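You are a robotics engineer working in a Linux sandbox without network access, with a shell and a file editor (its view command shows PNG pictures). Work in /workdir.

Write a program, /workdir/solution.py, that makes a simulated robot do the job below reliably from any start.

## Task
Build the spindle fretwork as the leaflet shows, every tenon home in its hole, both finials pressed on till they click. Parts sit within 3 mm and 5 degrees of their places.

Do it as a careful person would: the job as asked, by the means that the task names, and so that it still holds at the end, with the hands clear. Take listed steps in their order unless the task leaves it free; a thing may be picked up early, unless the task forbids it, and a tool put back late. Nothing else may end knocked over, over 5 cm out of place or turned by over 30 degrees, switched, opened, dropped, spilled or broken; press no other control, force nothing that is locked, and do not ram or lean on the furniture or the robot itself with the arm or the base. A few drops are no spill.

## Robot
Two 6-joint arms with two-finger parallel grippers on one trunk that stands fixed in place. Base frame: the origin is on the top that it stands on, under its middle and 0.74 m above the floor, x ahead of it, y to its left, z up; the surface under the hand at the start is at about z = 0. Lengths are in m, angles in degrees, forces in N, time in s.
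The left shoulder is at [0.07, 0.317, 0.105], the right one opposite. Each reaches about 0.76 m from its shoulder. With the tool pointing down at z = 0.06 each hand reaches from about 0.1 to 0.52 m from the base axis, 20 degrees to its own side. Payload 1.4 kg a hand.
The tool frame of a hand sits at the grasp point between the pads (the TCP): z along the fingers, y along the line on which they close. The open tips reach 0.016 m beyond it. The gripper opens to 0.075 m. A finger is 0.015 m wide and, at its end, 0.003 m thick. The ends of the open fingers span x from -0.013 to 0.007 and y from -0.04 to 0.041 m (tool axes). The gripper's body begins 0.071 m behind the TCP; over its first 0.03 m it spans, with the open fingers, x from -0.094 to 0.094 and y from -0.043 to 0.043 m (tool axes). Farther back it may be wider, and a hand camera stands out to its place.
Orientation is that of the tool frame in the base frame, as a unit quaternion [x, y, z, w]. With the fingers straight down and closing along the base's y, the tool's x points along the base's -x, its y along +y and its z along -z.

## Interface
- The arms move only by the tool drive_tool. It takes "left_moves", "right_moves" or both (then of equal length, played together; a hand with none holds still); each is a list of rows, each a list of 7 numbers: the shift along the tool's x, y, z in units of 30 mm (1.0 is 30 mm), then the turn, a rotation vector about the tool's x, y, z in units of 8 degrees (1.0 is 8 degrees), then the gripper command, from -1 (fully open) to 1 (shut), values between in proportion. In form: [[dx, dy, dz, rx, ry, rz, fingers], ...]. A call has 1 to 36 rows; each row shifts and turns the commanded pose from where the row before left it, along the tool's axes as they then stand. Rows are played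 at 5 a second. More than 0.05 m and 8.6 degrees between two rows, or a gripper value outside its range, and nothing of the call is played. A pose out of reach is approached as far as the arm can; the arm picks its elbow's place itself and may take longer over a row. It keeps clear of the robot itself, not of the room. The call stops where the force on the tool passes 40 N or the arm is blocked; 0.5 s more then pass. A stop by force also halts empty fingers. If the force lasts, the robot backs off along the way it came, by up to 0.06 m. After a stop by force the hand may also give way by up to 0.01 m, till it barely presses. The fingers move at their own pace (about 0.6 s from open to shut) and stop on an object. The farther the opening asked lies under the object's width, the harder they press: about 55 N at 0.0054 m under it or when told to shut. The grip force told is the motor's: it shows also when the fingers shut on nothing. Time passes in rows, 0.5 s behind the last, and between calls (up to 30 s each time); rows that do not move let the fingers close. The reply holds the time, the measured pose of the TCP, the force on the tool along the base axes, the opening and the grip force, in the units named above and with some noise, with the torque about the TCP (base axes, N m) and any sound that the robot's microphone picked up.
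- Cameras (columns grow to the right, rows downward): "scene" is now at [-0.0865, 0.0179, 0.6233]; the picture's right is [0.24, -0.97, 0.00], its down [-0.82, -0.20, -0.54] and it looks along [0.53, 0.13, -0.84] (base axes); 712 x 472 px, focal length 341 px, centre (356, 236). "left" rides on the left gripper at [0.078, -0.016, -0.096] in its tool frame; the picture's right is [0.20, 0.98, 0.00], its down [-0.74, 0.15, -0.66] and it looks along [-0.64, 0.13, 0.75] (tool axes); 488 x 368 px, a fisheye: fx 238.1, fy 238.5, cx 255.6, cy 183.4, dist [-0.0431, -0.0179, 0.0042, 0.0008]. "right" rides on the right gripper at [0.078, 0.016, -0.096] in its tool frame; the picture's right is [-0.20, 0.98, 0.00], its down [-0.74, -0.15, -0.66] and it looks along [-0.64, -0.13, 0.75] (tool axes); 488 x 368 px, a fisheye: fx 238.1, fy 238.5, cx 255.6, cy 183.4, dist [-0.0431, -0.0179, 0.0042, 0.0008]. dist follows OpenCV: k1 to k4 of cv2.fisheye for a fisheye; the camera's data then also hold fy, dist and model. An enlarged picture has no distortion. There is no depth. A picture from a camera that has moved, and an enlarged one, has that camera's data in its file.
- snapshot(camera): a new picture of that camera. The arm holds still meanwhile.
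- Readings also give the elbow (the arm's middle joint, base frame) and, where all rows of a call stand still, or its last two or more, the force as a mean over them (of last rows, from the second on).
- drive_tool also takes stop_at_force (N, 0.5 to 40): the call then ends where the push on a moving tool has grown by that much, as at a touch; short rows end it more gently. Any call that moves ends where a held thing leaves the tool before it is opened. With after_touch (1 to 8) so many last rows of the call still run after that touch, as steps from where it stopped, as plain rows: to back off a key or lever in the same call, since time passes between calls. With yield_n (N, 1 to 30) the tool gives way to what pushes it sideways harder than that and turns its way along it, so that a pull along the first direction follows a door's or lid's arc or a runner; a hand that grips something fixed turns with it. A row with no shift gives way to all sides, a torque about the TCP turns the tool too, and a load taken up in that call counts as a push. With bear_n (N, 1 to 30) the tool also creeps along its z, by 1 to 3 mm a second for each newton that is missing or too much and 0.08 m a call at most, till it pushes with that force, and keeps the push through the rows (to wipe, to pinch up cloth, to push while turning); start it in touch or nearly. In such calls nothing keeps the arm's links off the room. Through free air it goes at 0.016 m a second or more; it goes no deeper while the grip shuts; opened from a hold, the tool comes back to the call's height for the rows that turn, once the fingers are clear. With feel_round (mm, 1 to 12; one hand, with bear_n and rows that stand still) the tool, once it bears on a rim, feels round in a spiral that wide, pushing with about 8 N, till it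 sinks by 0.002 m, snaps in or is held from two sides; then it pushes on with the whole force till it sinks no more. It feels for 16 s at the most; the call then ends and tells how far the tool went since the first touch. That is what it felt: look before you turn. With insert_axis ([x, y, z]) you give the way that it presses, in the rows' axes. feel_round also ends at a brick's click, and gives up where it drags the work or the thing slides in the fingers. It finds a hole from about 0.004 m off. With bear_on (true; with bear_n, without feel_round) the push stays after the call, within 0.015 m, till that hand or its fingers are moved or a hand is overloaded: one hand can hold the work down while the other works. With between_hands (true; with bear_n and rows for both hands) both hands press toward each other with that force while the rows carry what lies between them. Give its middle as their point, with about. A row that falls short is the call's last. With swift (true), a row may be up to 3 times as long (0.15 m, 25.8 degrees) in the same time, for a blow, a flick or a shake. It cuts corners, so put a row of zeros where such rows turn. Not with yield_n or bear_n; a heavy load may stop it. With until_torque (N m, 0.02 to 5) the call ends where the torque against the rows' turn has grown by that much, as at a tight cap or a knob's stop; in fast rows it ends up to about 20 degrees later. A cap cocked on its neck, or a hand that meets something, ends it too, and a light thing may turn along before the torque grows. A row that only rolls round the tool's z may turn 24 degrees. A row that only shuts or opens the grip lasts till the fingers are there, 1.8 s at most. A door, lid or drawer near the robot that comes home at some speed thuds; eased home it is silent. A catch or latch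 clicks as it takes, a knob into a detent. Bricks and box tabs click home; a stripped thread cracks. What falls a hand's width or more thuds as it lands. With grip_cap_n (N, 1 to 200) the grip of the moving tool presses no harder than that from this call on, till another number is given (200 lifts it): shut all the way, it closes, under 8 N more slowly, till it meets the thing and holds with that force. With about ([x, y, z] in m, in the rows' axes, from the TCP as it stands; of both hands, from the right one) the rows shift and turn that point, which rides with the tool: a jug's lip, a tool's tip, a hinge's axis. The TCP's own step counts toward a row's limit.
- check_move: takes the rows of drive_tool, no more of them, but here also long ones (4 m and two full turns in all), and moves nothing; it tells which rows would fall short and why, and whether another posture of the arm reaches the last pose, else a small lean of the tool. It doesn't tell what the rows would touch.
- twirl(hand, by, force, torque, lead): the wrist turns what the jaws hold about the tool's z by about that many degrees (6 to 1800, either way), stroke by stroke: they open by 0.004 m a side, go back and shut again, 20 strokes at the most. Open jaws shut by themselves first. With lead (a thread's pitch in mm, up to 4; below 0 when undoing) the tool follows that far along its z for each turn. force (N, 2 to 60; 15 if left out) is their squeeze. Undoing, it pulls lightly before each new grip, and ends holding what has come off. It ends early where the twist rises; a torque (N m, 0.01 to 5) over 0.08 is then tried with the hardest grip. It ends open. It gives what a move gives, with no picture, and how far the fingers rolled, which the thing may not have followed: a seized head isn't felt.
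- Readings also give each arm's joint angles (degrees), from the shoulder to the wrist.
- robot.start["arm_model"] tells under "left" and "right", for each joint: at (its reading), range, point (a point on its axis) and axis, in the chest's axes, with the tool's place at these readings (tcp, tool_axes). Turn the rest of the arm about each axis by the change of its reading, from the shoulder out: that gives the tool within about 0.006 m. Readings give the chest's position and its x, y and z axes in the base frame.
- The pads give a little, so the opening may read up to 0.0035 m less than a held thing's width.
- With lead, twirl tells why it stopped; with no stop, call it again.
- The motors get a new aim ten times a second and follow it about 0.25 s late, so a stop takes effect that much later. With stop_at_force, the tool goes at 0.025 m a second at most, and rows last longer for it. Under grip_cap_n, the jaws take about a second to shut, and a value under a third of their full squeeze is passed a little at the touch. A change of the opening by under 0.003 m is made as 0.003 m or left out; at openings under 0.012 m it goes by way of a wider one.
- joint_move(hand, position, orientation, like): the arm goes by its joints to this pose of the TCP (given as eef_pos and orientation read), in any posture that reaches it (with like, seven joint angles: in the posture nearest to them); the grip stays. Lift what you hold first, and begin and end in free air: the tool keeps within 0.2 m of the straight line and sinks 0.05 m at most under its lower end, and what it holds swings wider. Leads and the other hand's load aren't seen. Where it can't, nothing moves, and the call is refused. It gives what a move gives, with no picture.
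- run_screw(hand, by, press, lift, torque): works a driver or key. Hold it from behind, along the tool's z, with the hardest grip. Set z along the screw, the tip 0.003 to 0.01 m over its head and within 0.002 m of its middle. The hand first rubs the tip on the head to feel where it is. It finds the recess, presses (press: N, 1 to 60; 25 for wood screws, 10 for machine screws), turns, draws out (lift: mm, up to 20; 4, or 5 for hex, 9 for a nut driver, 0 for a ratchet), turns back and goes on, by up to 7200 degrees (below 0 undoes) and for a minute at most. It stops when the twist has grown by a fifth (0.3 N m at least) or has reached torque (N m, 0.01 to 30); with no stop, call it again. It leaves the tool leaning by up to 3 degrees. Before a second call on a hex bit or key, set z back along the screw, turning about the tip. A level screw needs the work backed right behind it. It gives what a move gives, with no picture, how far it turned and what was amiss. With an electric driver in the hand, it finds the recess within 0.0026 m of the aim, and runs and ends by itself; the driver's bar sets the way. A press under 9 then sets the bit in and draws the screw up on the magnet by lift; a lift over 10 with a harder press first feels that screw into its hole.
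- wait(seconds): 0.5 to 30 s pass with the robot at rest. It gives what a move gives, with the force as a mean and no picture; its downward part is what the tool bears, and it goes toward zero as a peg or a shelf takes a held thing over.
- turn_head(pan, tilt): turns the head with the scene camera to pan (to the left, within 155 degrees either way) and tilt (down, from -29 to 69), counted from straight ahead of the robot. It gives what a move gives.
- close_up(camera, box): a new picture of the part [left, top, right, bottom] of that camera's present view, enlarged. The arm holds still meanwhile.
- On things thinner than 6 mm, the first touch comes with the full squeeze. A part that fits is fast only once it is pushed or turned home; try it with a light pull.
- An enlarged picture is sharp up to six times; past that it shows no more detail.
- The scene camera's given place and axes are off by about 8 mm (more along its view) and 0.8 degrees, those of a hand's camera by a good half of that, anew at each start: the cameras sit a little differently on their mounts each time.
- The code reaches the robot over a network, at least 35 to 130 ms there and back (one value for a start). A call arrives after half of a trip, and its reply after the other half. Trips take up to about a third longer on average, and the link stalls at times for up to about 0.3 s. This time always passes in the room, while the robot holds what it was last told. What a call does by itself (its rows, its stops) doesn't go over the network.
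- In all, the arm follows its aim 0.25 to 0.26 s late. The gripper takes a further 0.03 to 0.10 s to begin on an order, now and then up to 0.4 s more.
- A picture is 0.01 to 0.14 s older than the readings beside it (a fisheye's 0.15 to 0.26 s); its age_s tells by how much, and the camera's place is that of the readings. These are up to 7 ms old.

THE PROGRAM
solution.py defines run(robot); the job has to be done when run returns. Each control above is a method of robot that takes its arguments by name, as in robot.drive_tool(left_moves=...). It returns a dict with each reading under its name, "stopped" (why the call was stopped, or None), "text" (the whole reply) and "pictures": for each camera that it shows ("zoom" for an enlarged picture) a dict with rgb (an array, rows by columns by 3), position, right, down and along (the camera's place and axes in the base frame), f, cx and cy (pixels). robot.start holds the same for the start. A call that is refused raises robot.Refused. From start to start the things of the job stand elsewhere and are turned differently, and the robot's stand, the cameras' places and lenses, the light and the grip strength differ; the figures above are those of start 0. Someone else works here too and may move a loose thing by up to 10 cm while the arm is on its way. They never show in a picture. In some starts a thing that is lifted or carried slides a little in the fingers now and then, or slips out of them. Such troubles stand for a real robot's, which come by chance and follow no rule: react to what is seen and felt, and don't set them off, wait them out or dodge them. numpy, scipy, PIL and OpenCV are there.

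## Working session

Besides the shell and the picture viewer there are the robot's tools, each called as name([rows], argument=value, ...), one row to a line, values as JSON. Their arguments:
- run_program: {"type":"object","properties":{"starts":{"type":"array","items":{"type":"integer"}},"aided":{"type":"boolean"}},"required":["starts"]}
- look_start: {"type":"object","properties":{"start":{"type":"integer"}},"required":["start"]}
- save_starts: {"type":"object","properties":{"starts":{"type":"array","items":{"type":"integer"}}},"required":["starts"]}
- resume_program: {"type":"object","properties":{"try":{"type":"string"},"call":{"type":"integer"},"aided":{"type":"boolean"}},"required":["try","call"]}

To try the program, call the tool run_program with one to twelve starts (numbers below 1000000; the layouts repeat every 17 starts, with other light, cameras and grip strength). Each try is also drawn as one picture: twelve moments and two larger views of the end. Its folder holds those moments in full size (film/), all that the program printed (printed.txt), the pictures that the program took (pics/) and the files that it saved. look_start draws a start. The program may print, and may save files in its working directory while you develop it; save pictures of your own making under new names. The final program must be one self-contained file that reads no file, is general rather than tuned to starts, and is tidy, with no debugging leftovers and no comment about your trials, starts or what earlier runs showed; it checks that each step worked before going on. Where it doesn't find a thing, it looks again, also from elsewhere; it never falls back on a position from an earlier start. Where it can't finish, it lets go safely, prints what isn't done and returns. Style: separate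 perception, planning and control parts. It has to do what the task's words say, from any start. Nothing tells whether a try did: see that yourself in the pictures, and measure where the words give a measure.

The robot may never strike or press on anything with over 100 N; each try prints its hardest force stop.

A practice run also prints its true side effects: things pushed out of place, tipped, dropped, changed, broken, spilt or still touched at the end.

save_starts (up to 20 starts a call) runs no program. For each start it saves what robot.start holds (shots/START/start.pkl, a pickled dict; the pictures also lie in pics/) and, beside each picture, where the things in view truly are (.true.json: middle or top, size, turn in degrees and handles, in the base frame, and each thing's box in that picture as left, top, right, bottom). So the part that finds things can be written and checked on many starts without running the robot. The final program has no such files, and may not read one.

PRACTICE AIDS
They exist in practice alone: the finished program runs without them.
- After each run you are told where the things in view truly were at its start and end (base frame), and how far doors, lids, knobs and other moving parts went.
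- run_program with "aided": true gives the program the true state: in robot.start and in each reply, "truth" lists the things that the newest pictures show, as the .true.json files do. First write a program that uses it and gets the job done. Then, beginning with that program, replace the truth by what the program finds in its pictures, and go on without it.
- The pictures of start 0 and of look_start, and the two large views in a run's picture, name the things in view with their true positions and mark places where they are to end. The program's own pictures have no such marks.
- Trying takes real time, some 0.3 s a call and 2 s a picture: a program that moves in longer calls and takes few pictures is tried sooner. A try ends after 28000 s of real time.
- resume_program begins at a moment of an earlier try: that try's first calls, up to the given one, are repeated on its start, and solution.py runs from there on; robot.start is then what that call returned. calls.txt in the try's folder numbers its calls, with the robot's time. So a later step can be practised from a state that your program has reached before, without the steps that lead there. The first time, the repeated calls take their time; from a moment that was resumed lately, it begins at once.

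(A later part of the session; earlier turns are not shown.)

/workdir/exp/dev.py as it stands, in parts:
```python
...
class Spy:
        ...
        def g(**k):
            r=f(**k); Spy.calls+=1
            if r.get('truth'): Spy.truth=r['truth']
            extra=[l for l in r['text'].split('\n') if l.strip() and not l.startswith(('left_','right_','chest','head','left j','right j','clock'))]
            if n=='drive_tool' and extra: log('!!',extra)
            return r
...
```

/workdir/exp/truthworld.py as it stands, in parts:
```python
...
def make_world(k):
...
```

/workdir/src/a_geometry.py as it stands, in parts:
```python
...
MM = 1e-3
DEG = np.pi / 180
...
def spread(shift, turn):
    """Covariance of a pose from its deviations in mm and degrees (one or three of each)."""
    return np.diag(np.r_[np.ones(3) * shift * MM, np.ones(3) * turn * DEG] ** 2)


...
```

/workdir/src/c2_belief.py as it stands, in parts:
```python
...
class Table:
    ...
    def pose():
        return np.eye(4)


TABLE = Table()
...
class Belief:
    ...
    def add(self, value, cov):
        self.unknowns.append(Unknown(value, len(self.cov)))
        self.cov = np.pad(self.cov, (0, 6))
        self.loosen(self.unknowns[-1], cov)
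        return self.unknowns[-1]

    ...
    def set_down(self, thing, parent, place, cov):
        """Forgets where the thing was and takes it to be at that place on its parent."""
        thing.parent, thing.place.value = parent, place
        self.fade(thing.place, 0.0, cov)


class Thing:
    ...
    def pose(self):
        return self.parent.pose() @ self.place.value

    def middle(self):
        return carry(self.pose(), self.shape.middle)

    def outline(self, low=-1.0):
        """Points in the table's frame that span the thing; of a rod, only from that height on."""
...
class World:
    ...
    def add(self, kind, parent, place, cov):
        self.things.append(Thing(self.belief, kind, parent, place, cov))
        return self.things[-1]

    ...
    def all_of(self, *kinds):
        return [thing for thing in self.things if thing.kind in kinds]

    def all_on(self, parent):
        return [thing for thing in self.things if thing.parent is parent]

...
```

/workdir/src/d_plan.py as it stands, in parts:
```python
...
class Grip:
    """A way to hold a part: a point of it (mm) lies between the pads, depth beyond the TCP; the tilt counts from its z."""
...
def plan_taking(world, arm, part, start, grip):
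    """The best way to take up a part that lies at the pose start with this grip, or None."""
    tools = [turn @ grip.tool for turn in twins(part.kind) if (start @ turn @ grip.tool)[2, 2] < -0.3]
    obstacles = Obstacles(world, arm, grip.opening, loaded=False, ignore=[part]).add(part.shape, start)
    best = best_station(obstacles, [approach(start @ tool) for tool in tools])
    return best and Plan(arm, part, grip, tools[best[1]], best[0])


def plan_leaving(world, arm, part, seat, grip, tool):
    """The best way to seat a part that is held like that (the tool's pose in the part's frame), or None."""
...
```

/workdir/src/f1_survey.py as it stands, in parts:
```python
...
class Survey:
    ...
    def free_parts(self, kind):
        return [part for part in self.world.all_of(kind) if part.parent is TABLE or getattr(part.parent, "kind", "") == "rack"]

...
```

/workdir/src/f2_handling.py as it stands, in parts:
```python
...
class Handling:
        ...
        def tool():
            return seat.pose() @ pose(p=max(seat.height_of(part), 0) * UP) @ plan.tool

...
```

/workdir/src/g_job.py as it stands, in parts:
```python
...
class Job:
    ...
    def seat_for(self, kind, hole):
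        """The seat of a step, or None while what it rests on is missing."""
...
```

```bash
cd /workdir; cat exp/dev.py exp/e21.py exp/t6.py exp/truthworld.py exp/mk.sh exp/lib.py
```

```text
# ---- dev wrapper ----
import pickle, time, base64, zlib
np.set_printoptions(precision=1,suppress=True,linewidth=200)
NAMES={'wide bottom rail':'bottom rail','narrow top rail':'top rail','drilled offcut':'rack','dark end post':'post','turned spindle':'spindle','low collar dowel':'low dowel','high collar dowel':'high dowel','drilled ball':'ball','acorn finial':'finial'}
LOG=open('log.txt','w')
def log(*a): print('#%d'%Spy.calls,*a,file=LOG,flush=True)
class Spy:
    calls=0; truth=[]; pics=0; cur=None; last=None
    def __init__(s,robot): s._r=robot; s.start=robot.start; s.Refused=robot.Refused; Spy.truth=robot.start.get('truth') or []
    def __getattr__(s,n):
        f=getattr(s._r,n)
        def g(**k):
            r=f(**k); Spy.calls+=1
            if r.get('truth'): Spy.truth=r['truth']
            extra=[l for l in r['text'].split('\n') if l.strip() and not l.startswith(('left_','right_','chest','head','left j','right j','clock'))]
            if n=='drive_tool' and extra: log('!!',extra)
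            return r
        return g
def _flush():
    if Spy.cur is not None:
        n,img,txt,_=Spy.cur
        for i,t in enumerate(txt[:14]): cv2.putText(img,t,(3,12+13*i),0,0.42,(255,255,255),1,cv2.LINE_AA)
        cv2.imwrite('ov%04d.jpg'%n,img[...,::-1],[1,88]); Spy.cur=None
_shoot=Eyes.shoot_box
def shoot_box(self,camera,low,high):
    _flush(); v=_shoot(self,camera,low,high); Spy.pics+=1
    Spy.cur=(Spy.calls,((np.clip(v.rgb,0,255)/255.)**0.75*255).astype(np.uint8).copy(),['#%d %s f%d'%(Spy.calls,camera.name,v.focal)],v); return v
Eyes.shoot_box=shoot_box
def _paint(view,kind,f,screens,t):
    if Spy.cur and Spy.cur[3] is view:
        Spy.cur[2].append(t); tr=Trace(view,SHAPES[kind],f.T,screens)
        for q in tr.pixels: cv2.circle(Spy.cur[1],tuple(np.round(q*16).astype(int)),11,(0,255,0) if f.good else (255,0,0),-1,cv2.LINE_AA,4)
_fit=Eyes.fit
def fit(self,view,camera,thing,leeway=None):
    f=_fit(self,view,camera,thing,leeway)
    if f.in_sight:
        d=pose_log(inverse(relative(camera,thing))@f.T)
        t='%s%s q%.2f n%d s%.0f d%.1f/%.1f'%(thing.kind,'' if leeway is None else '+',f.quality,f.edges,f.surprise,np.linalg.norm(d[:3]+np.cross(d[3:],thing.shape.middle))/MM,np.linalg.norm(d[3:])/DEG)
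        log('   fit',camera.name[0],t,'' if f.good else 'NO'); _paint(view,thing.kind,f,self.world.screens(camera,thing),t)
    return f
Eyes.fit=fit
_try=Eyes.try_out
def try_out(self,view,camera,parent,guesses,screens):
    fits=_try(self,view,camera,parent,guesses,screens); k=int(np.argmax([f.merit for f in fits])); f=fits[k]
    by={}
    for g,x in zip(guesses,fits): by[g[0]]=max(by.get(g[0],-9),x.merit)
    t='%s q%.2f n%d s%.0f o%.2f'%(guesses[k][0],f.quality,f.edges,f.surprise,f.open_share)
    log('   try',camera.name[0],t,(camera.pose()@f.T)[:3,3]/MM,' '.join('%s:%.2f'%(a[:4],b) for a,b in by.items()) if len(by)>1 else '','' if f.good else 'NO'); _paint(view,guesses[k][0],f,screens,t)
    return fits
Eyes.try_out=try_out
def show_truth(*kinds):
    log('truth',[(NAMES[t['name']],t['centre'],t['tilt'],t['yaw']) for t in Spy.truth if NAMES.get(t['name']) in kinds])
def show_cal(w,side):
    a=w.arms[side]; c=w.cameras[side]; sd=np.sqrt(np.diag(w.belief.cov))
    log('cal',side,'off',a.offsets.value/DEG,sd[a.offsets.rows]/DEG,'mount',pose_log(inverse(c.told)@c.mount.value)/np.repeat([MM,DEG],3),sd[c.mount.rows][:3]/MM)
def tilt_of(g): return round(180-np.degrees(np.arctan2(g.tool[0,2],g.tool[2,2]))%360)
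def compare(w,truth):
    out=[]; left=list(w.things)
    for t in {(t['name'],tuple(t['centre'])):t for t in truth if t['name'] in NAMES}.values():
        c=[x for x in left if x.kind==NAMES[t['name']] and np.linalg.norm(x.middle()-t['centre'])<.03]
        if c: x=min(c,key=lambda x:np.linalg.norm(x.middle()-t['centre'])); left.remove(x); out.append('%s %.0f'%(x.kind[:4],np.linalg.norm(x.middle()-t['centre'])/MM))
        else: out.append('MISSING %s %s'%(t['name'],t['centre']))
    return ', '.join(out+['EXTRA %s %s'%(x.kind,x.middle()/MM) for x in left if x.kind!='rack'])
def run(robot):
    robot=Spy(robot); truth=list(Spy.truth); S=Survey(robot); t0=time.process_time()
    try: S.begin()
    except Trouble as t: print('TROUBLE',t)
    _flush(); log('RESULT',compare(S.world,truth)); show_cal(S.world,'left'); log('cpu %.0f pics %d'%(time.process_time()-t0,Spy.pics),S.learnt,[c.balance if c.balance is None else c.balance*100 for c in S.world.cameras.values()])
# offline: plan the whole job on the truth of each layout (no routes unless ROUTE=1)
from truthworld import *
import time,os
np.set_printoptions(precision=2,suppress=True,linewidth=200)
def tilt_of(g): return round((180-np.degrees(np.arctan2(g.tool[0,2],g.tool[2,2]))+180)%360-180)
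class R: pass
for k in map(int,sys.argv[1:]):
    w,start=make_world(k); r=R(); r.start=start; J=Job(r); J.world=J.survey.world=w; t0=time.process_time()
    for t in w.all_on(TABLE): w.ground+=list(t.outline()[:,:2])
    cur='left'; out=[]
    def pick(f):
        global cur
        ps=[p for p in (f(a) for a in w.arms.values()) if p]
        if not ps: return None
        p=max(ps,key=lambda p:p.merit+(p.arm.side==cur)+(p.arm.side=='left')); cur=p.arm.side; return p
    d=lambda p:'%s%d%s(%.1f)'%(p.arm.side[0].upper(),tilt_of(p.grip),'@%d'%(p.grip.tool[0,3]/MM) if p.part.kind=='top rail' else '',p.merit) if p else 'NONE'
    for kind,hole in STEPS:
        seat=J.seat_for(kind,hole); parts=J.survey.free_parts(kind); txt=kind[:2]+str(hole)+':'
        if not parts: out.append(txt+'unknown'); w.add(kind,seat.base,seat.place,spread(1,1)); continue
        f=lambda a:best_plan(plan_transfer(w,a,p,p.pose(),seat) for p in parts)
        p=pick(f)
        if p is None:
            for part in parts:
                rl=plan_relay(w,part,seat)
                if rl: txt+='RELAY '+d(rl[0])+'>'; w.belief.set_down(part,rl[1].base,rl[1].place,spread(1,1)); p=pick(f); break
        txt+=d(p); part=p.part if p else parts[0]
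        if kind in('ball','finial'):
            w.belief.set_down(part,seat.base,shifted(seat.place,seat.slack*UP),spread(1,1)); txt+='+'+d(pick(lambda a:plan_pressing(w,a,part,seat)))
        w.belief.set_down(part,seat.base,seat.place,spread(1,1)); out.append(txt)
    print(k,' '.join(out),'cpu %.0f'%(time.process_time()-t0),flush=True)
from lib import *
NAMES={'wide bottom rail':'bottom rail','narrow top rail':'top rail','drilled offcut':'rack','dark end post':'post','turned spindle':'spindle','low collar dowel':'low dowel','high collar dowel':'high dowel','drilled ball':'ball','acorn finial':'finial'}
def truth_things(k):
    seen={}
    for c in ('scene','left','right'):
        for t in json.load(open(f'/workdir/shots/{k}/pics/000_{c}.true.json'))['things']:
            if t['name'] in NAMES: seen[(t['name'],tuple(t['centre']))]=t
    return list(seen.values())
def true_pose(t):
    kind=NAMES[t['name']]; S=SHAPES[kind]; R=rot_z(t['yaw']*DEG)
    if kind=='finial': R=R@rot_y(90*DEG)
    return kind,pose(R,np.array(t['centre'])-R@S.middle)
def make_world(k):
    start=pickle.load(open(f'/workdir/shots/{k}/start.pkl','rb')); w=World(start); th=[true_pose(t) for t in truth_things(k)]
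    for s,a in w.arms.items(): a.joints=PARKED[s]
    for sel,first in ((lambda y:y>0.2,0),(lambda y:y<0.2,0)):
        rods=sorted([(kd,T) for kd,T in th if kd in RODS and sel(T[1,3])],key=lambda o:o[1][0,3])
        d=unit(rods[-1][1][:3,3]-rods[0][1][:3,3]); R=rot_z(np.arctan2(d[1],d[0]))
        rack=w.add('rack',TABLE,pose(R,(rods[0][1][:3,3]+0.099*d)*[1,1,0]),spread(1,1))
        for j,(kd,T) in enumerate(rods): w.add(kd,rack,pose(p=SHAPES['rack'].holes[j]),spread(.3,.3))
    for kd,T in th:
        if kd not in RODS: w.add(kd,TABLE,T,spread(1,1))
    return w,start
#!/bin/sh
# mk.sh eN : src + dev wrapper + experiment -> solution.py
cd /workdir; cat src/[a-z]*.py exp/dev.py > solution.py; for f in "$@"; do cat exp/$f.py >> solution.py; done; python3 -m py_compile solution.py
import glob,pickle,json,sys,numpy as np
sys.path.insert(0,'/workdir/exp')
from mont import mont
from PIL import Image
np.set_printoptions(precision=4,suppress=True,linewidth=170)
exec(compile(''.join(open(f).read() for f in sorted(glob.glob('/workdir/src/[a-z]*.py'))),'/workdir/solution.py','exec'),globals())
def load(path):
    if path.endswith('.pkl'): return pickle.load(open(path,'rb'))['pic']
    p={k:(np.array(v) if isinstance(v,list) else v) for k,v in json.load(open(path[:-4]+'.json')).items()}
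    p['rgb']=np.asarray(Image.open(path).convert('RGB')); return p
def canvas(view): return ((np.clip(view.rgb,0,255)/255.)**0.75*255).astype(np.uint8).copy()
def paint(img,view,shape,T,screens=(),col=None):
    t=Trace(view,shape,T,screens)
    for q,k in zip(t.pixels,t.kinds): cv2.circle(img,tuple(np.round(q*16).astype(int)),12,col or [(0,255,0),(0,200,255),(255,255,0)][k],-1,cv2.LINE_AA,4)
    return img
```

```bash
cd /workdir; cat src/c1_align.py src/c4_find.py
```

```text
# ======================================================================================
# Perception: laying a shape over a picture
# ======================================================================================

def woodness(rgb):
    """How much redder than grey each colour is: near 0 on the table, 0.3 to 0.6 on wood."""
    return (2 * rgb[..., 0] - rgb[..., 1] - rgb[..., 2]) / (rgb.sum(-1) + 12)


def is_wood(redness):
    return np.clip((redness - 0.08) / 0.12, 0, 1)


class View:
    """A distortion-free picture. Points handed to it are in its camera's frame."""

    def __init__(self, picture, balance):
        self.focal, self.centre = picture["f"], np.array([picture["cx"], picture["cy"]])
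        self.size = np.array(picture["rgb"].shape[1::-1])
        self.rgb = cv2.GaussianBlur(picture["rgb"].astype(np.float32), (0, 0), 0.9) * np.float32(balance)
        red, green, blue = cv2.split(self.rgb)
        self.colour = cv2.merge([(red + green + blue) / 3, 1.2 * (red - blue), 1.2 * (red - green)])
        self.traits = cv2.merge([np.log(self.colour[..., 0] + 10), woodness(self.rgb)])

    def project(self, points):
        return points[..., :2] / np.maximum(points[..., 2:], 5 * MM) * self.focal + self.centre

    def holds(self, pixels, border=3):
        return ((pixels > border) & (pixels < self.size - 1 - border)).all(-1)

    @staticmethod
    def read(image, pixels):
        return cv2.remap(image, pixels.astype(np.float32), None, cv2.INTER_LINEAR, borderMode=cv2.BORDER_REPLICATE)

    def edge_likeness(self, pixels, normals, kinds, across):
        """From 0 to 1: how well the colours on both sides of each pixel suit an edge of that kind."""
        inner, outer = self.read(self.traits, pixels - across * normals), self.read(self.traits, pixels + across * normals)
        darker, redder = inner[..., 0] - outer[..., 0], inner[..., 1] - outer[..., 1]
        contrast = np.tanh(np.hypot(darker / 0.25, redder / 0.15))
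        parting = np.clip(redder / 0.15, 0, 1)
        likeness = np.where(kinds == OUTLINE, contrast * (0.6 + 0.4 * parting), 0.6 * contrast * (1 - 0.7 * parting))
        likeness = np.where(kinds == RIM, np.tanh(np.maximum(darker, 0) / 0.35), likeness)
        wood = is_wood(inner[..., 1])
        return np.where(kinds == GREY, contrast * (1 - wood) * np.where(darker < 0, 1, 0.6), likeness * wood)


def camera_pose(picture):
    u, _, v = np.linalg.svd(np.c_[picture["right"], picture["down"], picture["along"]])
    return pose(u @ v, picture["position"])


class Trace:
    """The edges that a shape at pose T should show in a view; screens are (shape, pose) that may hide it."""

    def __init__(self, view, shape, T, screens=(), pitch=5.0):
        self.view, self.T = view, T
        eye = inverse(T)[:3, 3]
        self.scale = view.focal / max(np.linalg.norm(eye - shape.middle), 0.06)
        points, tangents, outward, kinds = shape.contour(eye, max(pitch / self.scale, shape.reach / 120))
        seen = carry(T, points)
        keep = (seen[:, 2] > 0.02) & view.holds(view.project(seen))
        self.share = keep.mean() if len(keep) else 0.0
        for screen, place in screens:
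            back = inverse(place)
            keep[keep] = ~screen.hides(back[:3, 3], carry(back, seen[keep]), 1.2 * MM)
        self.open_share = keep.mean() if len(keep) else 0.0
        self.points, self.kinds, seen = points[keep], kinds[keep], seen[keep]
        self.pixels = view.project(seen)
        along = unit(view.project(seen + 1e-4 * tangents[keep] @ T[:3, :3].T) - self.pixels)
        out = view.project(seen + 1e-4 * outward[keep] @ T[:3, :3].T) - self.pixels
        self.normals = along[:, ::-1] * [1, -1]
        self.normals *= np.where((self.normals * out).sum(1) < 0, -1, 1)[:, None]
        pull = np.c_[self.normals, -(self.normals * seen[:, :2]).sum(1) / seen[:, 2]] * view.focal / seen[:, 2:] @ T[:3, :3]
        self.slopes = np.c_[pull, np.cross(self.points, pull)]

    def __len__(self):
        return len(self.points)

    def likeness(self, poses, across, most=140):
        """Mean edge likeness of these edge points for each of many poses."""
        pick = slice(None, None, 1 + len(self) // most)
        scores = []
        for part in np.array_split(poses, 1 + len(poses) // 4000):
            pixels = self.view.project(self.points[pick] @ part[:, :3, :3].transpose(0, 2, 1) + part[:, None, :3, 3])
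            score = self.view.edge_likeness(pixels, self.normals[pick], self.kinds[pick], across)
            scores.append(np.where(self.view.holds(pixels, 0), score, 0.2).mean(1))
        return np.concatenate(scores)

    def find_edges(self, leeway):
        """For each edge point, the offset (pixels, outward) of the best edge near it and a weight."""
        view, rows = self.view, np.arange(len(self))
        t = np.arange(-int(2.5 * leeway) - 3, int(2.5 * leeway) + 4)
        normals = self.normals[:, None]
        line, side = self.pixels[:, None] + normals * t[:, None], normals[..., ::-1] * [1.5, -1.5]
        colours = sum(view.read(view.colour, line + k * side) for k in (-1, 0, 1))
        steep = np.linalg.norm(colours[:, 2:] - colours[:, :-2], axis=2)
        peaks = (steep[:, 1:-1] >= steep[:, 2:]) & (steep[:, 1:-1] > steep[:, :-2])
        sharp = np.tanh(steep[:, 1:-1] / (colours[:, 2:-2, 0] + 40) / 0.1)
        merit = peaks * sharp * view.edge_likeness(line[:, 2:-2], normals, self.kinds[:, None], 2.5 + view.focal / 2500)
        best = (merit * np.exp(-0.5 * (t[2:-2] / leeway) ** 2)).argmax(1)
        a, b, c = (steep[rows, best + k] for k in range(3))
        return t[best + 2] + np.clip(0.5 * (a - c) / np.minimum(a - 2 * b + c, -1e-6), -1, 1), np.tanh(merit[rows, best] / 0.3)


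class Fit:
    """A shape's pose T in a view, with what the edges alone say about its change from the anchor pose."""

    def __init__(self, T, anchor=None, information=None, pull=None, quality=0.0, edges=0, surprise=0.0, open_share=0.0):
        self.T, self.anchor, self.information, self.pull = T, anchor, information, pull
        self.quality, self.edges, self.surprise, self.open_share = quality, edges, surprise, open_share

    @property
    def merit(self):
        return self.quality - 0.004 * self.surprise

    @property
    def in_sight(self):
        return self.edges >= 25

    @property
    def good(self):
        return self.in_sight and self.quality > 0.55 and self.surprise < 25


def many_poses(T, changes):
    poses = np.tile(np.eye(4), (len(changes), 1, 1))
    poses[:, :3, :3], poses[:, :3, 3] = Rotation.from_rotvec(changes[:, 3:]).as_matrix(), changes[:, :3]
    return T @ poses


def search(trace, cov):
    """Likely poses around the traced one, by a random search that narrows; also the leeway left (pixels)."""
    values, vectors = np.linalg.eigh(cov)
    root = vectors * np.sqrt(np.maximum(values, 0))
    effect, mix = np.linalg.eigh(root.T @ trace.slopes.T @ trace.slopes @ root / len(trace))
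    effect, modes = np.sqrt(np.maximum(effect, 1e-9)), root @ mix
    level = effect.max()
    if level < 2.5:
        return [trace.T], max(2.0, 1.5 * level)
    rng = np.random.default_rng(0)
    kept, draws = np.zeros((1, 6)), int(np.clip(12 * np.prod(np.maximum(effect / 6, 1)), 400, 4000))
    while level > 1.5:
        noise = rng.normal(size=(draws, 6)) * np.minimum(1.3 * level / effect, 1.3) * (effect > 0.7)
        trial = np.r_[kept, kept[np.arange(draws) % len(kept)] + noise]
        across = float(np.clip(level / 2, 2, max(2, 3.5 * MM * trace.scale)))
        score = trace.likeness(many_poses(trace.T, trial @ modes.T), across) - 0.003 * (trial ** 2).sum(1)
        kept, level = [], level * 0.55
        for candidate in trial[np.argsort(-score)[:150]]:
            if len(kept) < 8 and all(np.linalg.norm((candidate - other) * effect) > 0.7 * level + 2 for other in kept):
                kept.append(candidate)
        kept, draws = np.array(kept), 500
    return list(many_poses(trace.T, kept[:3] @ modes.T)), 4.0


def refine(view, shape, expected, cov, T, screens, leeway):
    """Pulls the pose T onto the nearest edges, held by the expected pose and its covariance."""
    stiffness = np.zeros((7, 7))
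    stiffness[:6, :6], stiffness[6, 6] = np.linalg.inv(cov + spread(0.01, 0.001)), 1 / 0.3 ** 2
    for leeway in (leeway, leeway, 0.7 * leeway + 0.5, 2.2, 1.8, 1.5):
        trace = Trace(view, shape, T, screens)
        if len(trace) < 12:
            return Fit(T)
        offsets, merit = trace.find_edges(leeway)
        slopes = np.c_[trace.slopes, np.isin(trace.kinds, (OUTLINE, GREY))]
        gone, step = np.r_[pose_log(inverse(expected) @ T), 0], np.zeros(7)
        noise = np.hypot(0.3, 0.06 * MM * trace.scale) * np.sqrt(max(1, len(trace) / 80))
        for _ in range(5):
            weights = merit / (1 + ((offsets - slopes @ step) / (0.45 * leeway)) ** 2) ** 1.5 / noise ** 2
            information = (slopes.T * weights) @ slopes
            step = np.linalg.solve(information + stiffness, (slopes.T * weights) @ offsets - stiffness @ gone)
        T = T @ pose_exp(step[:6])
    pull = (slopes.T * weights) @ offsets
    bias = information[:6, 6] / (information[6, 6] + stiffness[6, 6])
    telling = np.where(trace.kinds == CREASE, 0.2, 1.0)
    close = np.abs(offsets - slopes @ step) < 0.9 + 0.1 * MM * trace.scale
    total = (gone + step)[:6]
    return Fit(T, trace.T, information[:6, :6] - np.outer(bias, information[6, :6]), pull[:6] - bias * pull[6],
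               np.average(close * merit, weights=telling), len(trace), total @ stiffness[:6, :6] @ total, trace.open_share)


def align(view, shape, expected, cov, screens=()):
    """The best fit of a shape that is expected at some pose, give or take the covariance."""
    target = carry(expected, shape.middle)

    def in_the_way(screen, T):
        middle = carry(T, screen.middle)
        along = np.clip(middle @ target / (target @ target), 0, 1)
        return np.linalg.norm(middle - along * target) < screen.reach + shape.reach + 0.02

    screens = [screen for screen in screens if in_the_way(*screen)]
    trace = Trace(view, shape, expected, screens)
    if len(trace) < 12:
        return Fit(expected)
    roam = cov.copy()
    if isinstance(shape, Turned):
        roam[5], roam[:, 5] = 0, 0
    starts, leeway = search(trace, roam)
    return max((refine(view, shape, expected, cov, T, screens, leeway) for T in starts), key=lambda fit: fit.merit)


# ======================================================================================
# Perception: finding things that are not known yet
# ======================================================================================

def bar_spots(wood, shape, count=3):
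    """The likeliest poses of a bar in a map of the work area that holds 1 for wood, -1 for none and 0 for unseen."""
    wood = cv2.resize(wood.astype(np.float32), None, fx=0.5, fy=0.5, interpolation=cv2.INTER_AREA)
    reach = int((shape.reach + 30 * MM) / (2 * CELL))
    grid = np.stack(np.mgrid[-reach:reach + 1, -reach:reach + 1], -1) * 2 * CELL
    yaws, scores = np.arange(0, 180, 3) * DEG, []
    for yaw in yaws:
        beyond = np.abs(grid @ rot_z(yaw)[:2, :2]) - shape.half[:2]
        ring = np.abs(beyond.max(-1) - 18 * MM) < 7 * MM
        zones = ((beyond.max(-1) < 0, 0.5), (ring & (beyond[..., 0] < 0), -0.35), (ring & (beyond[..., 1] < 0), -0.15))
        kernel = sum(weight * zone / zone.sum() for zone, weight in zones)
        scores.append(cv2.filter2D(wood, -1, kernel, borderType=cv2.BORDER_CONSTANT))
    best, spots = np.max(scores, axis=0), []
    while len(spots) < count and best.max() > 0.3:
        row, col = np.unravel_index(best.argmax(), best.shape)
        yaw = yaws[np.argmax([score[row, col] for score in scores])]
        spots.append(pose(rot_z(yaw), WORK_AREA[0, 0] + CELL * np.array([2 * row + 0.5, 2 * col + 0.5, 0])))
        cv2.circle(best, (int(col), int(row)), 6, 0, -1)
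    return spots


def resting(kind, middle, lean, yaw, shift, turn):
    """A guess at a part on the table with its axis leaning from upright: (kind, place, covariance)."""
    shape, R = SHAPES[kind], rot_z(yaw) @ rot_y(lean)
    depth = (shape.profile[:, 0] * np.sin(lean) - shape.profile[:, 1] * np.cos(lean)).max()
    T = pose(R, (middle - R @ shape.middle) * [1, 1, 0] + depth * UP)
    tipping = 14 if kind == "ball" and lean else 2.5 if kind in RODS else 0.5
    tipped = respread(spread(2 if kind in RODS else 0.2, (tipping, tipping, 0)), pose(p=-shape.middle))
    return kind, T, on_table(shape, T, shift, turn) + tipped


def guesses_at(spot, length, bearing):
    """What a patch of wood of that length may be, in rounds from the usual to the rare."""
    if length > 85 * MM:
        return [[resting(kind, spot, 90 * DEG, bearing + flip, 10, 4) for kind in RODS for flip in (0, np.pi)]]
    yaws = np.arange(0, 360, 30) * DEG
    return [[resting("ball", spot, 0, 0, 6, 0)] + [resting("finial", spot, 90 * DEG, yaw, 6, 12) for yaw in yaws],
            [resting("finial", spot, 0, 0, 6, 0)]
            + [resting("ball", spot, lean * DEG, yaw, 6, 0) for lean in (30, 60, 88) for yaw in yaws[::1 + (lean == 30)]]]


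class Finder:
    """Makes out the parts of the kit among whatever else is on the table."""

    def __init__(self, eyes):
        self.eyes, self.world = eyes, eyes.world

    def wood_map(self, view, camera, height):
        """For each cell of the work area at that height: 1 for wood not yet accounted for, -1 for none, 0 for unseen."""
        points = WORK_AREA + height * UP
        colours, shown = self.eyes.sample(view, camera, points)
        shown = unscreened(camera, points, shown, self.world.arm_screens(camera))
        red, green, blue = np.moveaxis(colours, -1, 0)
        wood = shown & (is_wood(woodness(colours)) > 0.5) & (red - green > 0.3 * (red - blue)) & (green > 0.42 * red)
        return 2.0 * unscreened(camera, points, wood, self.world.screens(camera)) - shown

    def adopt(self, camera, parent, guess, fit):
        kind, place, cov = guess
        thing = self.world.add(kind, parent, place, cov)
        self.eyes.accept(camera, thing, fit)
        if parent is TABLE:
            self.world.ground += list(thing.outline()[:, :2])
        return thing

    def find_bar(self, view, camera, kind):
        """Seeks a rail or a rack in an overview and makes sure of it in a closer picture."""
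        shape, choices = SHAPES[kind], []
        for T in bar_spots(self.wood_map(view, camera, shape.half[2]), shape):
            guess = (kind, T, on_table(shape, T, 11, 4) + spread(0.05, 0.02))
            choices.append((self.fit_bar(view, camera, guess).merit, guess))
        for _, guess in sorted(choices, key=lambda choice: -choice[0])[:2]:
            closer = self.eyes.shoot(camera, carry(guess[1], shape.corners), 25 * MM)
            fit = closer and self.fit_bar(closer, camera, guess)
            if fit and fit.good and fit.quality > 0.72 and fit.open_share > 0.15:
                return self.adopt(camera, TABLE, guess, fit)
        return None

    def fit_bar(self, view, camera, guess):
        kind, T, _ = guess
        screens = self.world.screens(camera)
        if kind == "rack":
            screens += [(SHAPES["post"], inverse(camera.pose()) @ T @ pose(p=hole)) for hole in SHAPES[kind].holes]
        return self.eyes.try_out(view, camera, TABLE, [guess], screens)[0]

    def patches(self, view, camera):
        """Patches of wood in an overview that have the size of a part: (spot on the table, length, bearing)."""
        height, found = 12 * MM, []
        wood = (self.wood_map(view, camera, height) > 0).astype(np.uint8)
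        wood = cv2.morphologyEx(cv2.morphologyEx(wood, cv2.MORPH_CLOSE, np.ones((3, 3))), cv2.MORPH_OPEN, np.ones((3, 3)))
        count, labels = cv2.connectedComponents(wood)
        for label in range(1, count):
            cells = WORK_AREA[labels == label]
            if 150 * MM ** 2 < len(cells) * CELL ** 2 < 7000 * MM ** 2:
                axis = np.linalg.eigh(np.cov(cells.T))[1][:, 2]
                along = (cells - cells.mean(0)) @ axis
                length, spot = np.ptp(along), cells.mean(0) + axis * (along.min() + along.max()) / 2
                ends = (-1, 1) if 55 * MM < length <= 85 * MM else (0,)
                found += [(spot + end * axis * (length / 2 - 18 * MM), length, np.arctan2(axis[1], axis[0]))
                          for end in ends if length < 220 * MM]
        return found

    def find_loose(self, view, camera, kinds):
        """Takes a closer picture of each patch of wood in an overview and adopts those that are parts of these kinds."""
        for spot, length, bearing in self.patches(view, camera):
            rounds = guesses_at(spot, length, bearing)
            if not any(guess[0] in kinds for guess in rounds[0]):
                continue
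            closer = self.eyes.shoot(camera, [spot + 12 * MM * UP], max(length / 2, 25 * MM) + 25 * MM)
            choices = []
            for guesses in rounds if closer else ():
                fits = self.eyes.try_out(closer, camera, TABLE, guesses, self.world.screens(camera))
                choices += [(fit, guess) for fit, guess in zip(fits, guesses) if fit.good and fit.open_share > 0.5]
                if any(fit.merit > 0.8 for fit, _ in choices):
                    break
            if choices:
                fit, guess = max(choices, key=lambda choice: choice[0].merit)
                if fit.merit > 0.72 and fit.edges >= 55:
                    self.adopt(camera, TABLE, guess, fit)

    def rod_scores(self, view, camera, rod):
        """How well each kind of rod fits where this one stands, in a list that is empty if too little is in sight."""
        guesses = [(kind, rod.place.value, spread(0.4, 0.5)) for kind in RODS]
        fits = self.eyes.try_out(view, camera, rod.parent, guesses, self.world.screens(camera, rod))
        return [[fit.merit for fit in fits]] if all(fit.in_sight and fit.open_share > 0.45 for fit in fits) else []


def rod_kind(scores):
    """The kind of rod that the scores of some views speak for; None for an empty hole."""
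    mean = np.mean(scores, axis=0) if scores else np.zeros(len(RODS))
    return RODS[mean.argmax()] if mean.max() > 0.5 else None


def is_clear(scores):
    if not scores:
        return False
    second, best = np.sort(np.mean(scores, axis=0))[-2:]
    return best < 0.35 or best > 0.65 and best - second > 0.08 or len(scores) >= 3
```

View /workdir/start0/pics/000_scene.png

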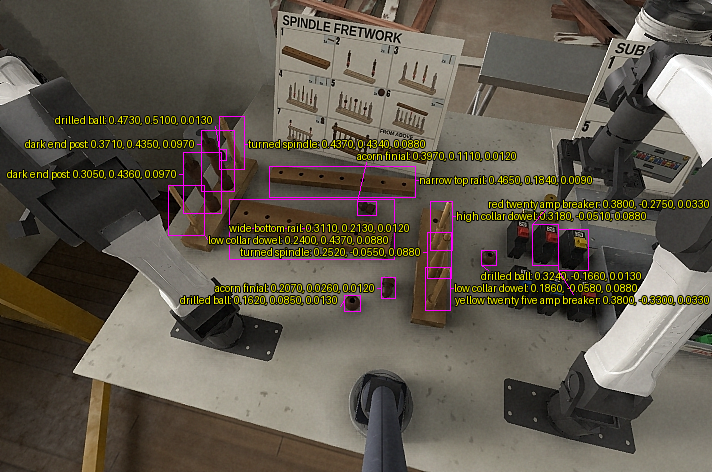

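```bash
cd /workdir/exp; cat > t7.py <<'E'
# offline: finial feasibility tables
from truthworld import *
import time,os
np.set_printoptions(precision=0,suppress=True,linewidth=200)
def tilt_of(g): return round((180-np.degrees(np.arctan2(g.tool[0,2],g.tool[2,2]))+180)%360-180)
class R: pass
TILTS=(20,30,40,48,55,62,70,80,90,100,110,120,135,-135,-120,-110,-100,-90,-80,-70,-60,-45,-30)
def built(k):
    w,start=make_world(k); r=R(); r.start=start; J=Job(r); J.world=J.survey.world=w
    for t in w.all_on(TABLE): w.ground+=list(t.outline()[:,:2])
    for kind,hole in STEPS[:-2]:
        seat=J.seat_for(kind,hole); parts=J.survey.free_parts(kind)
        if not parts: w.add(kind,seat.base,seat.place,spread(1,1)); continue
        w.belief.set_down(parts[0],seat.base,seat.place,spread(1,1))
    return w,J
if __name__=='__main__':
  for k in map(int,sys.argv[1:]):
    w,J=built(k); rail=w.all_of('bottom rail')[0]
    print('layout',k,'rail',rail.middle()/MM,'yaw %.0f'%(np.arctan2(*rail.pose()[1::-1,0])/DEG))
    print(' '*32+''.join('%5d'%t for t in TILTS))
    grips=[Grip((0,0,7),6.5,t,24,0) for t in TILTS]
    f=lambda p:'%5.0f'%p.merit if p else '    .'
    for part in w.all_of('finial'):
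        for a in w.arms.values():
            print(('take %s yaw%4.0f %s'%(part.middle()[:2]/MM,np.arctan2(*part.pose()[1::-1,2])/DEG,a.side[0])).ljust(32)+''.join(f(plan_taking(w,a,part,part.pose(),g)) for g in grips))
    for hole in (1,7):
        seat=J.seat_for('finial',hole)
        for a in w.arms.values():
            print(('put %d %s %s'%(hole,seat.pose()[:2,3]/MM,a.side[0])).ljust(32)+''.join(f(plan_leaving(w,a,part,seat,g,g.tool)) for g in grips))
E
OMP_NUM_THREADS=1 python3 t7.py 0 2 3 4 5 6 9 10 11 12 13 15
```

```text
layout 0 rail [311. 213.  12.] yaw -89
                                   20   30   40   48   55   62   70   80   90  100  110  120  135 -135 -120 -110 -100  -90  -80  -70  -60  -45  -30
take [207.  26.] yaw 179 l          .    .    .    .    .    .   -2    .    .    .    .    .    .    .    .    .    .    .    .   -1    .    .    .
take [207.  26.] yaw 179 r          .    .    .    .    .    .   -2   -2   -1   -2    .    .    .    .    .    .    .    .    .   -1   -1    .    .
take [397. 111.] yaw  74 l          .    .    .    .   -3   -3   -2   -2   -1   -1   -2    .    .    .    .   -4   -3    .    .   -3   -2   -2    .
take [397. 111.] yaw  74 r          .    .    .    .    .    .    .    .    .    .   -1   -3    .    .    .    .    .    .    .    .    .    .    .
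put 1 [308. 363.] l                 .    .    .   -4   -3   -3   -3   -3   -5    .    .    .    .    .    .    .    .    .    .    .    .    .    .
put 1 [308. 363.] r                 .    .    .    .    .    .    .   -2   -3    .    .    .    .    .    .    .    .    .    .    .    .    .    .
put 7 [314.  63.] l                 .    .   -5   -4   -3   -3   -2   -2   -3    .    .    .    .    .    .    .    .    .    .    .    .    .    .
put 7 [314.  63.] r                 .    .   -4   -4   -3   -3   -2   -2   -2   -3    .    .    .    .    .    .    .    .    .    .    .    .    .
layout 2 rail [359. 188.  12.] yaw -87
                                   20   30   40   48   55   62   70   80   90  100  110  120  135 -135 -120 -110 -100  -90  -80  -70  -60  -45  -30
take [143. 244.] yaw  -4 l          .    .    .    .    .    .    .    .    .    .    .    .    .    .    .    .    .    .    .    .    .    .    .
take [143. 244.] yaw  -4 r          .    .    .    .    .    .    .    .    .    .    .    .    .    .    .    .    .    .    .    .    .    .    .
take [249. 218.] yaw  18 l          .    .    .    .    .    .    .    .    .   -2   -1   -1   -2    .   -3   -2   -3    .    .    .    .    .    .
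take [249. 218.] yaw  18 r          .    .    .    .    .    .    .    .    .    .    .   -1   -2    .    .    .    .    .    .    .    .    .    .
put 1 [351. 338.] l                 .    .    .   -4   -3   -3   -2   -2   -3    .    .    .    .    .    .    .    .    .    .    .    .    .    .
put 1 [351. 338.] r                 .    .    .    .    .    .    .   -2   -3    .    .    .    .    .    .    .    .    .    .    .    .    .    .
put 7 [367.  38.] l                 .    .   -5   -4   -3   -3   -2   -2   -3    .    .    .    .    .    .    .    .    .    .    .    .    .    .
put 7 [367.  38.] r                 .    .   -5   -4   -3   -3   -2   -2   -2   -3    .    .    .    .    .    .    .    .    .    .    .    .    .
layout 3 rail [254. 268.  12.] yaw -92
                                   20   30   40   48   55   62   70   80   90  100  110  120  135 -135 -120 -110 -100  -90  -80  -70  -60  -45  -30
take [153. 204.] yaw 153 l          .    .    .    .    .    .    .    .    .    .    .    .    .    .    .    .    .    .    .    .    .    .    .
take [153. 204.] yaw 153 r          .    .    .    .    .    .    .    .    .    .    .    .    .    .    .    .    .    .    .    .    .    .    .
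take [ 453. -110.] yaw -42 l        .    .    .    .    .    .    .    .    .    .    .   -1    .    .    .    .    .    .    .    .    .    .    .
take [ 453. -110.] yaw -42 r        .    .    .    .    .    .    .   -6   -3   -1   -1   -1    .    .    .    .   -2   -3   -4    .    .    .    .
put 1 [259. 418.] l                 .    .    .   -4   -4   -4   -4   -4    .    .    .    .    .    .    .    .    .    .    .    .    .    .    .
put 1 [259. 418.] r                 .    .    .    .    .    .    .    .    .    .    .    .    .    .    .    .    .    .    .    .    .    .    .
put 7 [249. 118.] l                 .    .   -5   -4   -3   -3   -3   -3   -4    .    .    .    .    .    .    .    .    .    .    .    .    .    .
put 7 [249. 118.] r                 .    .   -4   -4   -3   -3   -2   -2   -2   -3    .    .    .    .    .    .    .    .    .    .    .    .    .
layout 4 rail [311. 192.  12.] yaw -92
                                   20   30   40   48   55   62   70   80   90  100  110  120  135 -135 -120 -110 -100  -90  -80  -70  -60  -45  -30
take [220. 313.] yaw -13 l          .    .    .    .    .    .    .    .    .    .    .    .    .    .    .    .    .    .    .    .    .    .    .
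take [220. 313.] yaw -13 r          .    .    .    .    .    .    .    .    .    .    .    .    .    .    .    .    .    .    .    .    .    .    .
take [467.   8.] yaw-124 l          .    .    .    .    .    .    .    .    .    .    .    .    .    .    .    .    .    .    .    .    .    .    .
take [467.   8.] yaw-124 r          .    .    .    .    .    .    .    .    .    .    .    .    .    .    .    .    .    .    .   -1   -1    .    .
put 1 [316. 342.] l                 .    .    .   -4   -3   -3   -3   -3   -4    .    .    .    .    .    .    .    .    .    .    .    .    .    .
put 1 [316. 342.] r                 .    .    .    .    .    .   -2   -2   -3    .    .    .    .    .    .    .    .    .    .    .    .    .    .
put 7 [306.  42.] l                 .    .   -5   -4   -3   -3   -2   -2   -3    .    .    .    .    .    .    .    .    .    .    .    .    .    .
put 7 [306.  42.] r                 .    .   -4   -4   -3   -3   -2   -2   -2   -3    .    .    .    .    .    .    .    .    .    .    .    .    .
layout 5 rail [320. 190.  12.] yaw -90
                                   20   30   40   48   55   62   70   80   90  100  110  120  135 -135 -120 -110 -100  -90  -80  -70  -60  -45  -30
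take [209.  51.] yaw-111 l          .    .    .    .    .   -2   -2   -1   -1   -1   -1   -3    .    .    .    .    .    .    .    .    .    .    .
take [209.  51.] yaw-111 r          .    .    .    .    .    .    .    .    .    .    .    .    .    .    .    .    .   -1   -1   -1   -1   -1    .
take [236. 117.] yaw  -7 l          .    .    .    .    .    .    .    .    .    .   -1   -1   -2    .   -3    .    .    .    .    .    .    .    .
take [236. 117.] yaw  -7 r          .    .    .    .    .    .    .    .    .   -4   -1   -2    .    .    .   -4    .    .    .    .    .    .    .
put 1 [320. 340.] l                 .    .    .   -4   -3   -3   -3   -3   -4    .    .    .    .    .    .    .    .    .    .    .    .    .    .
put 1 [320. 340.] r                 .    .    .    .    .    .   -2   -2   -3    .    .    .    .    .    .    .    .    .    .    .    .    .    .
put 7 [320.  40.] l                 .    .   -5   -4   -3   -3   -2   -2   -3    .    .    .    .    .    .    .    .    .    .    .    .    .    .
put 7 [320.  40.] r                 .    .   -4   -4   -3   -3   -2   -2   -2   -3    .    .    .    .    .    .    .    .    .    .    .    .    .
layout 6 rail [318. 110.  12.] yaw -89
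                                   20   30   40   48   55   62   70   80   90  100  110  120  135 -135 -120 -110 -100  -90  -80  -70  -60  -45  -30
take [490. 180.] yaw-100 l          .    .    .    .    .    .   -2   -2   -1   -1   -1   -2    .    .   -3   -2   -1   -1   -1   -2   -3    .    .
take [490. 180.] yaw-100 r          .    .    .    .    .    .    .    .    .    .    .    .    .    .    .    .    .    .    .    .    .    .    .
take [ 509. -168.] yaw 149 l        .    .    .    .    .    .    .    .    .    .    .    .    .    .    .    .    .    .    .    .    .    .    .
take [ 509. -168.] yaw 149 r        .    .    .    .    .    .    .    .    .    .    .    .    .    .    .    .    .    .   -3   -2   -1   -2    .
put 1 [315. 260.] l                 .    .    .   -4   -3   -3   -3   -3   -4    .    .    .    .    .    .    .    .    .    .    .    .    .    .
put 1 [315. 260.] r                 .    .    .    .   -3   -3   -2   -2   -3    .    .    .    .    .    .    .    .    .    .    .    .    .    .
put 7 [321. -40.] l                 .    .   -4   -4   -3   -3   -2   -2   -3    .    .    .    .    .    .    .    .    .    .    .    .    .    .
put 7 [321. -40.] r                 .    .   -5   -4   -3   -3   -2   -2   -2   -4    .    .    .    .    .    .    .    .    .    .    .    .    .
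layout 9 rail [334. 309.  12.] yaw -83
                                   20   30   40   48   55   62   70   80   90  100  110  120  135 -135 -120 -110 -100  -90  -80  -70  -60  -45  -30
take [211. 195.] yaw  33 l          .    .    .    .    .    .    .    .    .   -1   -1   -2    .    .   -2   -2   -1   -1   -1    .    .    .    .
take [211. 195.] yaw  33 r          .    .    .    .    .    .    .    .    .    .   -1   -1    .    .    .    .    .    .    .    .    .    .    .
take [452. -40.] yaw  93 l          .    .    .    .    .    .    .    .    .    .    .    .    .    .    .    .    .    .    .   -3   -1    .    .
take [452. -40.] yaw  93 r          .    .    .    .    .    .    .    .    .   -4   -6   -7  -10    .  -10   -8   -6   -5    .    .    .    .    .
put 1 [316. 458.] l                 .    .    .   -4   -3   -3   -2   -2   -2    .    .    .    .    .    .    .    .    .    .    .    .    .    .
put 1 [316. 458.] r                 .    .    .    .    .    .    .    .    .    .    .    .    .    .    .    .    .    .    .    .    .    .    .
put 7 [352. 160.] l                 .    .   -5   -4   -3   -3   -2   -2   -2    .    .    .    .    .    .    .    .    .    .    .    .    .    .
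put 7 [352. 160.] r                 .    .    .   -4   -3   -3   -2   -2   -2   -3    .    .    .    .    .    .    .    .    .    .    .    .    .
layout 10 rail [346.  67.  12.] yaw -95
                                   20   30   40   48   55   62   70   80   90  100  110  120  135 -135 -120 -110 -100  -90  -80  -70  -60  -45  -30
take [219.  25.] yaw 124 l          .    .    .    .    .    .    .    .    .    .    .    .    .    .    .    .    .    .   -1   -1   -1   -1    .
take [219.  25.] yaw 124 r          .    .    .    .    .    .   -2   -1   -1   -1   -1   -2    .    .    .    .    .    .    .    .    .    .    .
take [225. 295.] yaw 134 l          .    .    .    .   -8    .    .    .    .    .    .    .    .    .    .    .    .    .   -1   -1   -3   -6    .
take [225. 295.] yaw 134 r          .    .    .    .    .    .    .    .    .    .    .    .    .    .    .    .    .    .    .    .    .    .    .
put 1 [359. 216.] l                 .    .    .   -4   -3   -3   -2   -2   -2    .    .    .    .    .    .    .    .    .    .    .    .    .    .
put 1 [359. 216.] r                 .    .    .    .   -3   -3   -2   -2   -3    .    .    .    .    .    .    .    .    .    .    .    .    .    .
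put 7 [333. -82.] l                 .    .   -5   -4   -3   -3   -2   -2   -3    .    .    .    .    .    .    .    .    .    .    .    .    .    .
put 7 [333. -82.] r                 .    .   -5   -4   -3   -3   -2   -2   -2   -5    .    .    .    .    .    .    .    .    .    .    .    .    .
layout 11 rail [280.  71.  12.] yaw -95
                                   20   30   40   48   55   62   70   80   90  100  110  120  135 -135 -120 -110 -100  -90  -80  -70  -60  -45  -30
take [153. 165.] yaw-132 l          .    .    .    .    .    .   -2   -1   -1   -1   -1    .    .    .    .    .    .    .   -1   -2    .    .    .
take [153. 165.] yaw-132 r          .    .    .    .    .    .    .    .    .    .    .    .    .    .    .    .    .    .   -1   -1   -1    .    .
take [383. 159.] yaw-125 l          .    .    .    .    .    .    .    .    .   -1   -2    .    .    .   -4   -2   -1   -1   -1   -1   -2    .    .
take [383. 159.] yaw-125 r          .    .    .    .    .    .    .    .    .    .    .    .    .    .    .    .    .    .    .    .    .    .    .
put 1 [293. 220.] l                 .    .    .   -4   -3   -3   -3   -3   -5    .    .    .    .    .    .    .    .    .    .    .    .    .    .
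put 1 [293. 220.] r                 .    .    .   -4   -3   -3   -2   -2   -3    .    .    .    .    .    .    .    .    .    .    .    .    .    .
put 7 [267. -78.] l                 .    .   -4   -4   -3   -3   -2   -2   -3    .    .    .    .    .    .    .    .    .    .    .    .    .    .
put 7 [267. -78.] r                 .    .   -5   -4   -3   -3   -2   -2   -3    .    .    .    .    .    .    .    .    .    .    .    .    .    .
layout 12 rail [349.  72.  12.] yaw -93
                                   20   30   40   48   55   62   70   80   90  100  110  120  135 -135 -120 -110 -100  -90  -80  -70  -60  -45  -30
take [493. -22.] yaw 108 l          .    .    .    .    .    .    .    .    .    .    .    .    .    .    .    .    .    .    .    .   -1   -1    .
take [493. -22.] yaw 108 r          .    .    .    .    .    .    .    .    .    .    .    .   -9    .  -11   -8    .    .    .    .    .    .    .
take [ 374. -226.] yaw  55 l        .    .    .    .    .    .    .    .    .    .    .    .    .    .    .    .    .    .    .    .    .    .    .
take [ 374. -226.] yaw  55 r        .    .    .    .    .    .    .   -2   -1   -2   -4   -5   -7    .    .    .    .    .    .    .    .    .    .
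put 1 [357. 222.] l                 .    .    .   -4   -3   -3   -2   -2   -2    .    .    .    .    .    .    .    .    .    .    .    .    .    .
put 1 [357. 222.] r                 .    .    .    .   -3   -3   -2   -2   -3    .    .    .    .    .    .    .    .    .    .    .    .    .    .
put 7 [341. -78.] l                 .    .   -4   -4   -3   -3   -2   -2   -3    .    .    .    .    .    .    .    .    .    .    .    .    .    .
put 7 [341. -78.] r                 .    .   -5   -4   -3   -3   -2   -2   -2   -5    .    .    .    .    .    .    .    .    .    .    .    .    .
layout 13 rail [309. 116.  12.] yaw -93
                                   20   30   40   48   55   62   70   80   90  100  110  120  135 -135 -120 -110 -100  -90  -80  -70  -60  -45  -30
take [407. -68.] yaw -78 l          .    .    .    .    .    .    .    .    .   -2   -1   -1    .    .    .    .    .    .    .    .    .    .    .
take [407. -68.] yaw -78 r          .    .    .    .    .    .   -2   -2   -1   -2    .    .    .    .    .    .   -2   -1   -1   -1   -1    .    .
take [ 241. -109.] yaw  15 l        .    .    .    .    .    .    .    .    .    .   -2   -3    .    .    .    .    .    .    .   -3    .    .    .
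take [ 241. -109.] yaw  15 r        .    .    .    .    .    .    .    .    .    .   -2   -3    .    .    .    .    .    .    .    .    .    .    .
put 1 [317. 266.] l                 .    .    .   -4   -3   -3   -3   -3   -4    .    .    .    .    .    .    .    .    .    .    .    .    .    .
put 1 [317. 266.] r                 .    .    .    .   -3   -3   -2   -2   -3    .    .    .    .    .    .    .    .    .    .    .    .    .    .
put 7 [301. -34.] l                 .    .   -4   -4   -3   -3   -2   -2   -3    .    .    .    .    .    .    .    .    .    .    .    .    .    .
put 7 [301. -34.] r                 .    .   -5   -4   -3   -3   -2   -2   -2   -4    .    .    .    .    .    .    .    .    .    .    .    .    .
layout 15 rail [281. 192.  12.] yaw -91
                                   20   30   40   48   55   62   70   80   90  100  110  120  135 -135 -120 -110 -100  -90  -80  -70  -60  -45  -30
take [414. 464.] yaw 149 l          .    .    .    .    .    .    .   -4    .    .    .    .    .    .    .    .   -7   -4   -3   -2   -2    .    .
take [414. 464.] yaw 149 r          .    .    .    .    .    .    .    .    .    .    .    .    .    .    .    .    .    .    .    .    .    .    .
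take [141. 254.] yaw 134 l          .    .    .    .    .    .    .    .    .    .    .    .    .    .    .    .    .    .    .    .    .    .    .
take [141. 254.] yaw 134 r          .    .    .    .    .    .    .    .    .    .    .   -2    .    .    .    .    .    .    .    .    .    .    .
put 1 [284. 342.] l                 .    .    .   -4   -4   -4   -4   -4    .    .    .    .    .    .    .    .    .    .    .    .    .    .    .
put 1 [284. 342.] r                 .    .    .    .    .    .   -2   -2   -3    .    .    .    .    .    .    .    .    .    .    .    .    .    .
put 7 [278.  42.] l                 .    .   -5   -4   -3   -3   -2   -2   -3    .    .    .    .    .    .    .    .    .    .    .    .    .    .
put 7 [278.  42.] r                 .    .   -4   -4   -3   -3   -2   -2   -2   -3    .    .    .    .    .    .    .    .    .    .    .    .    .
```

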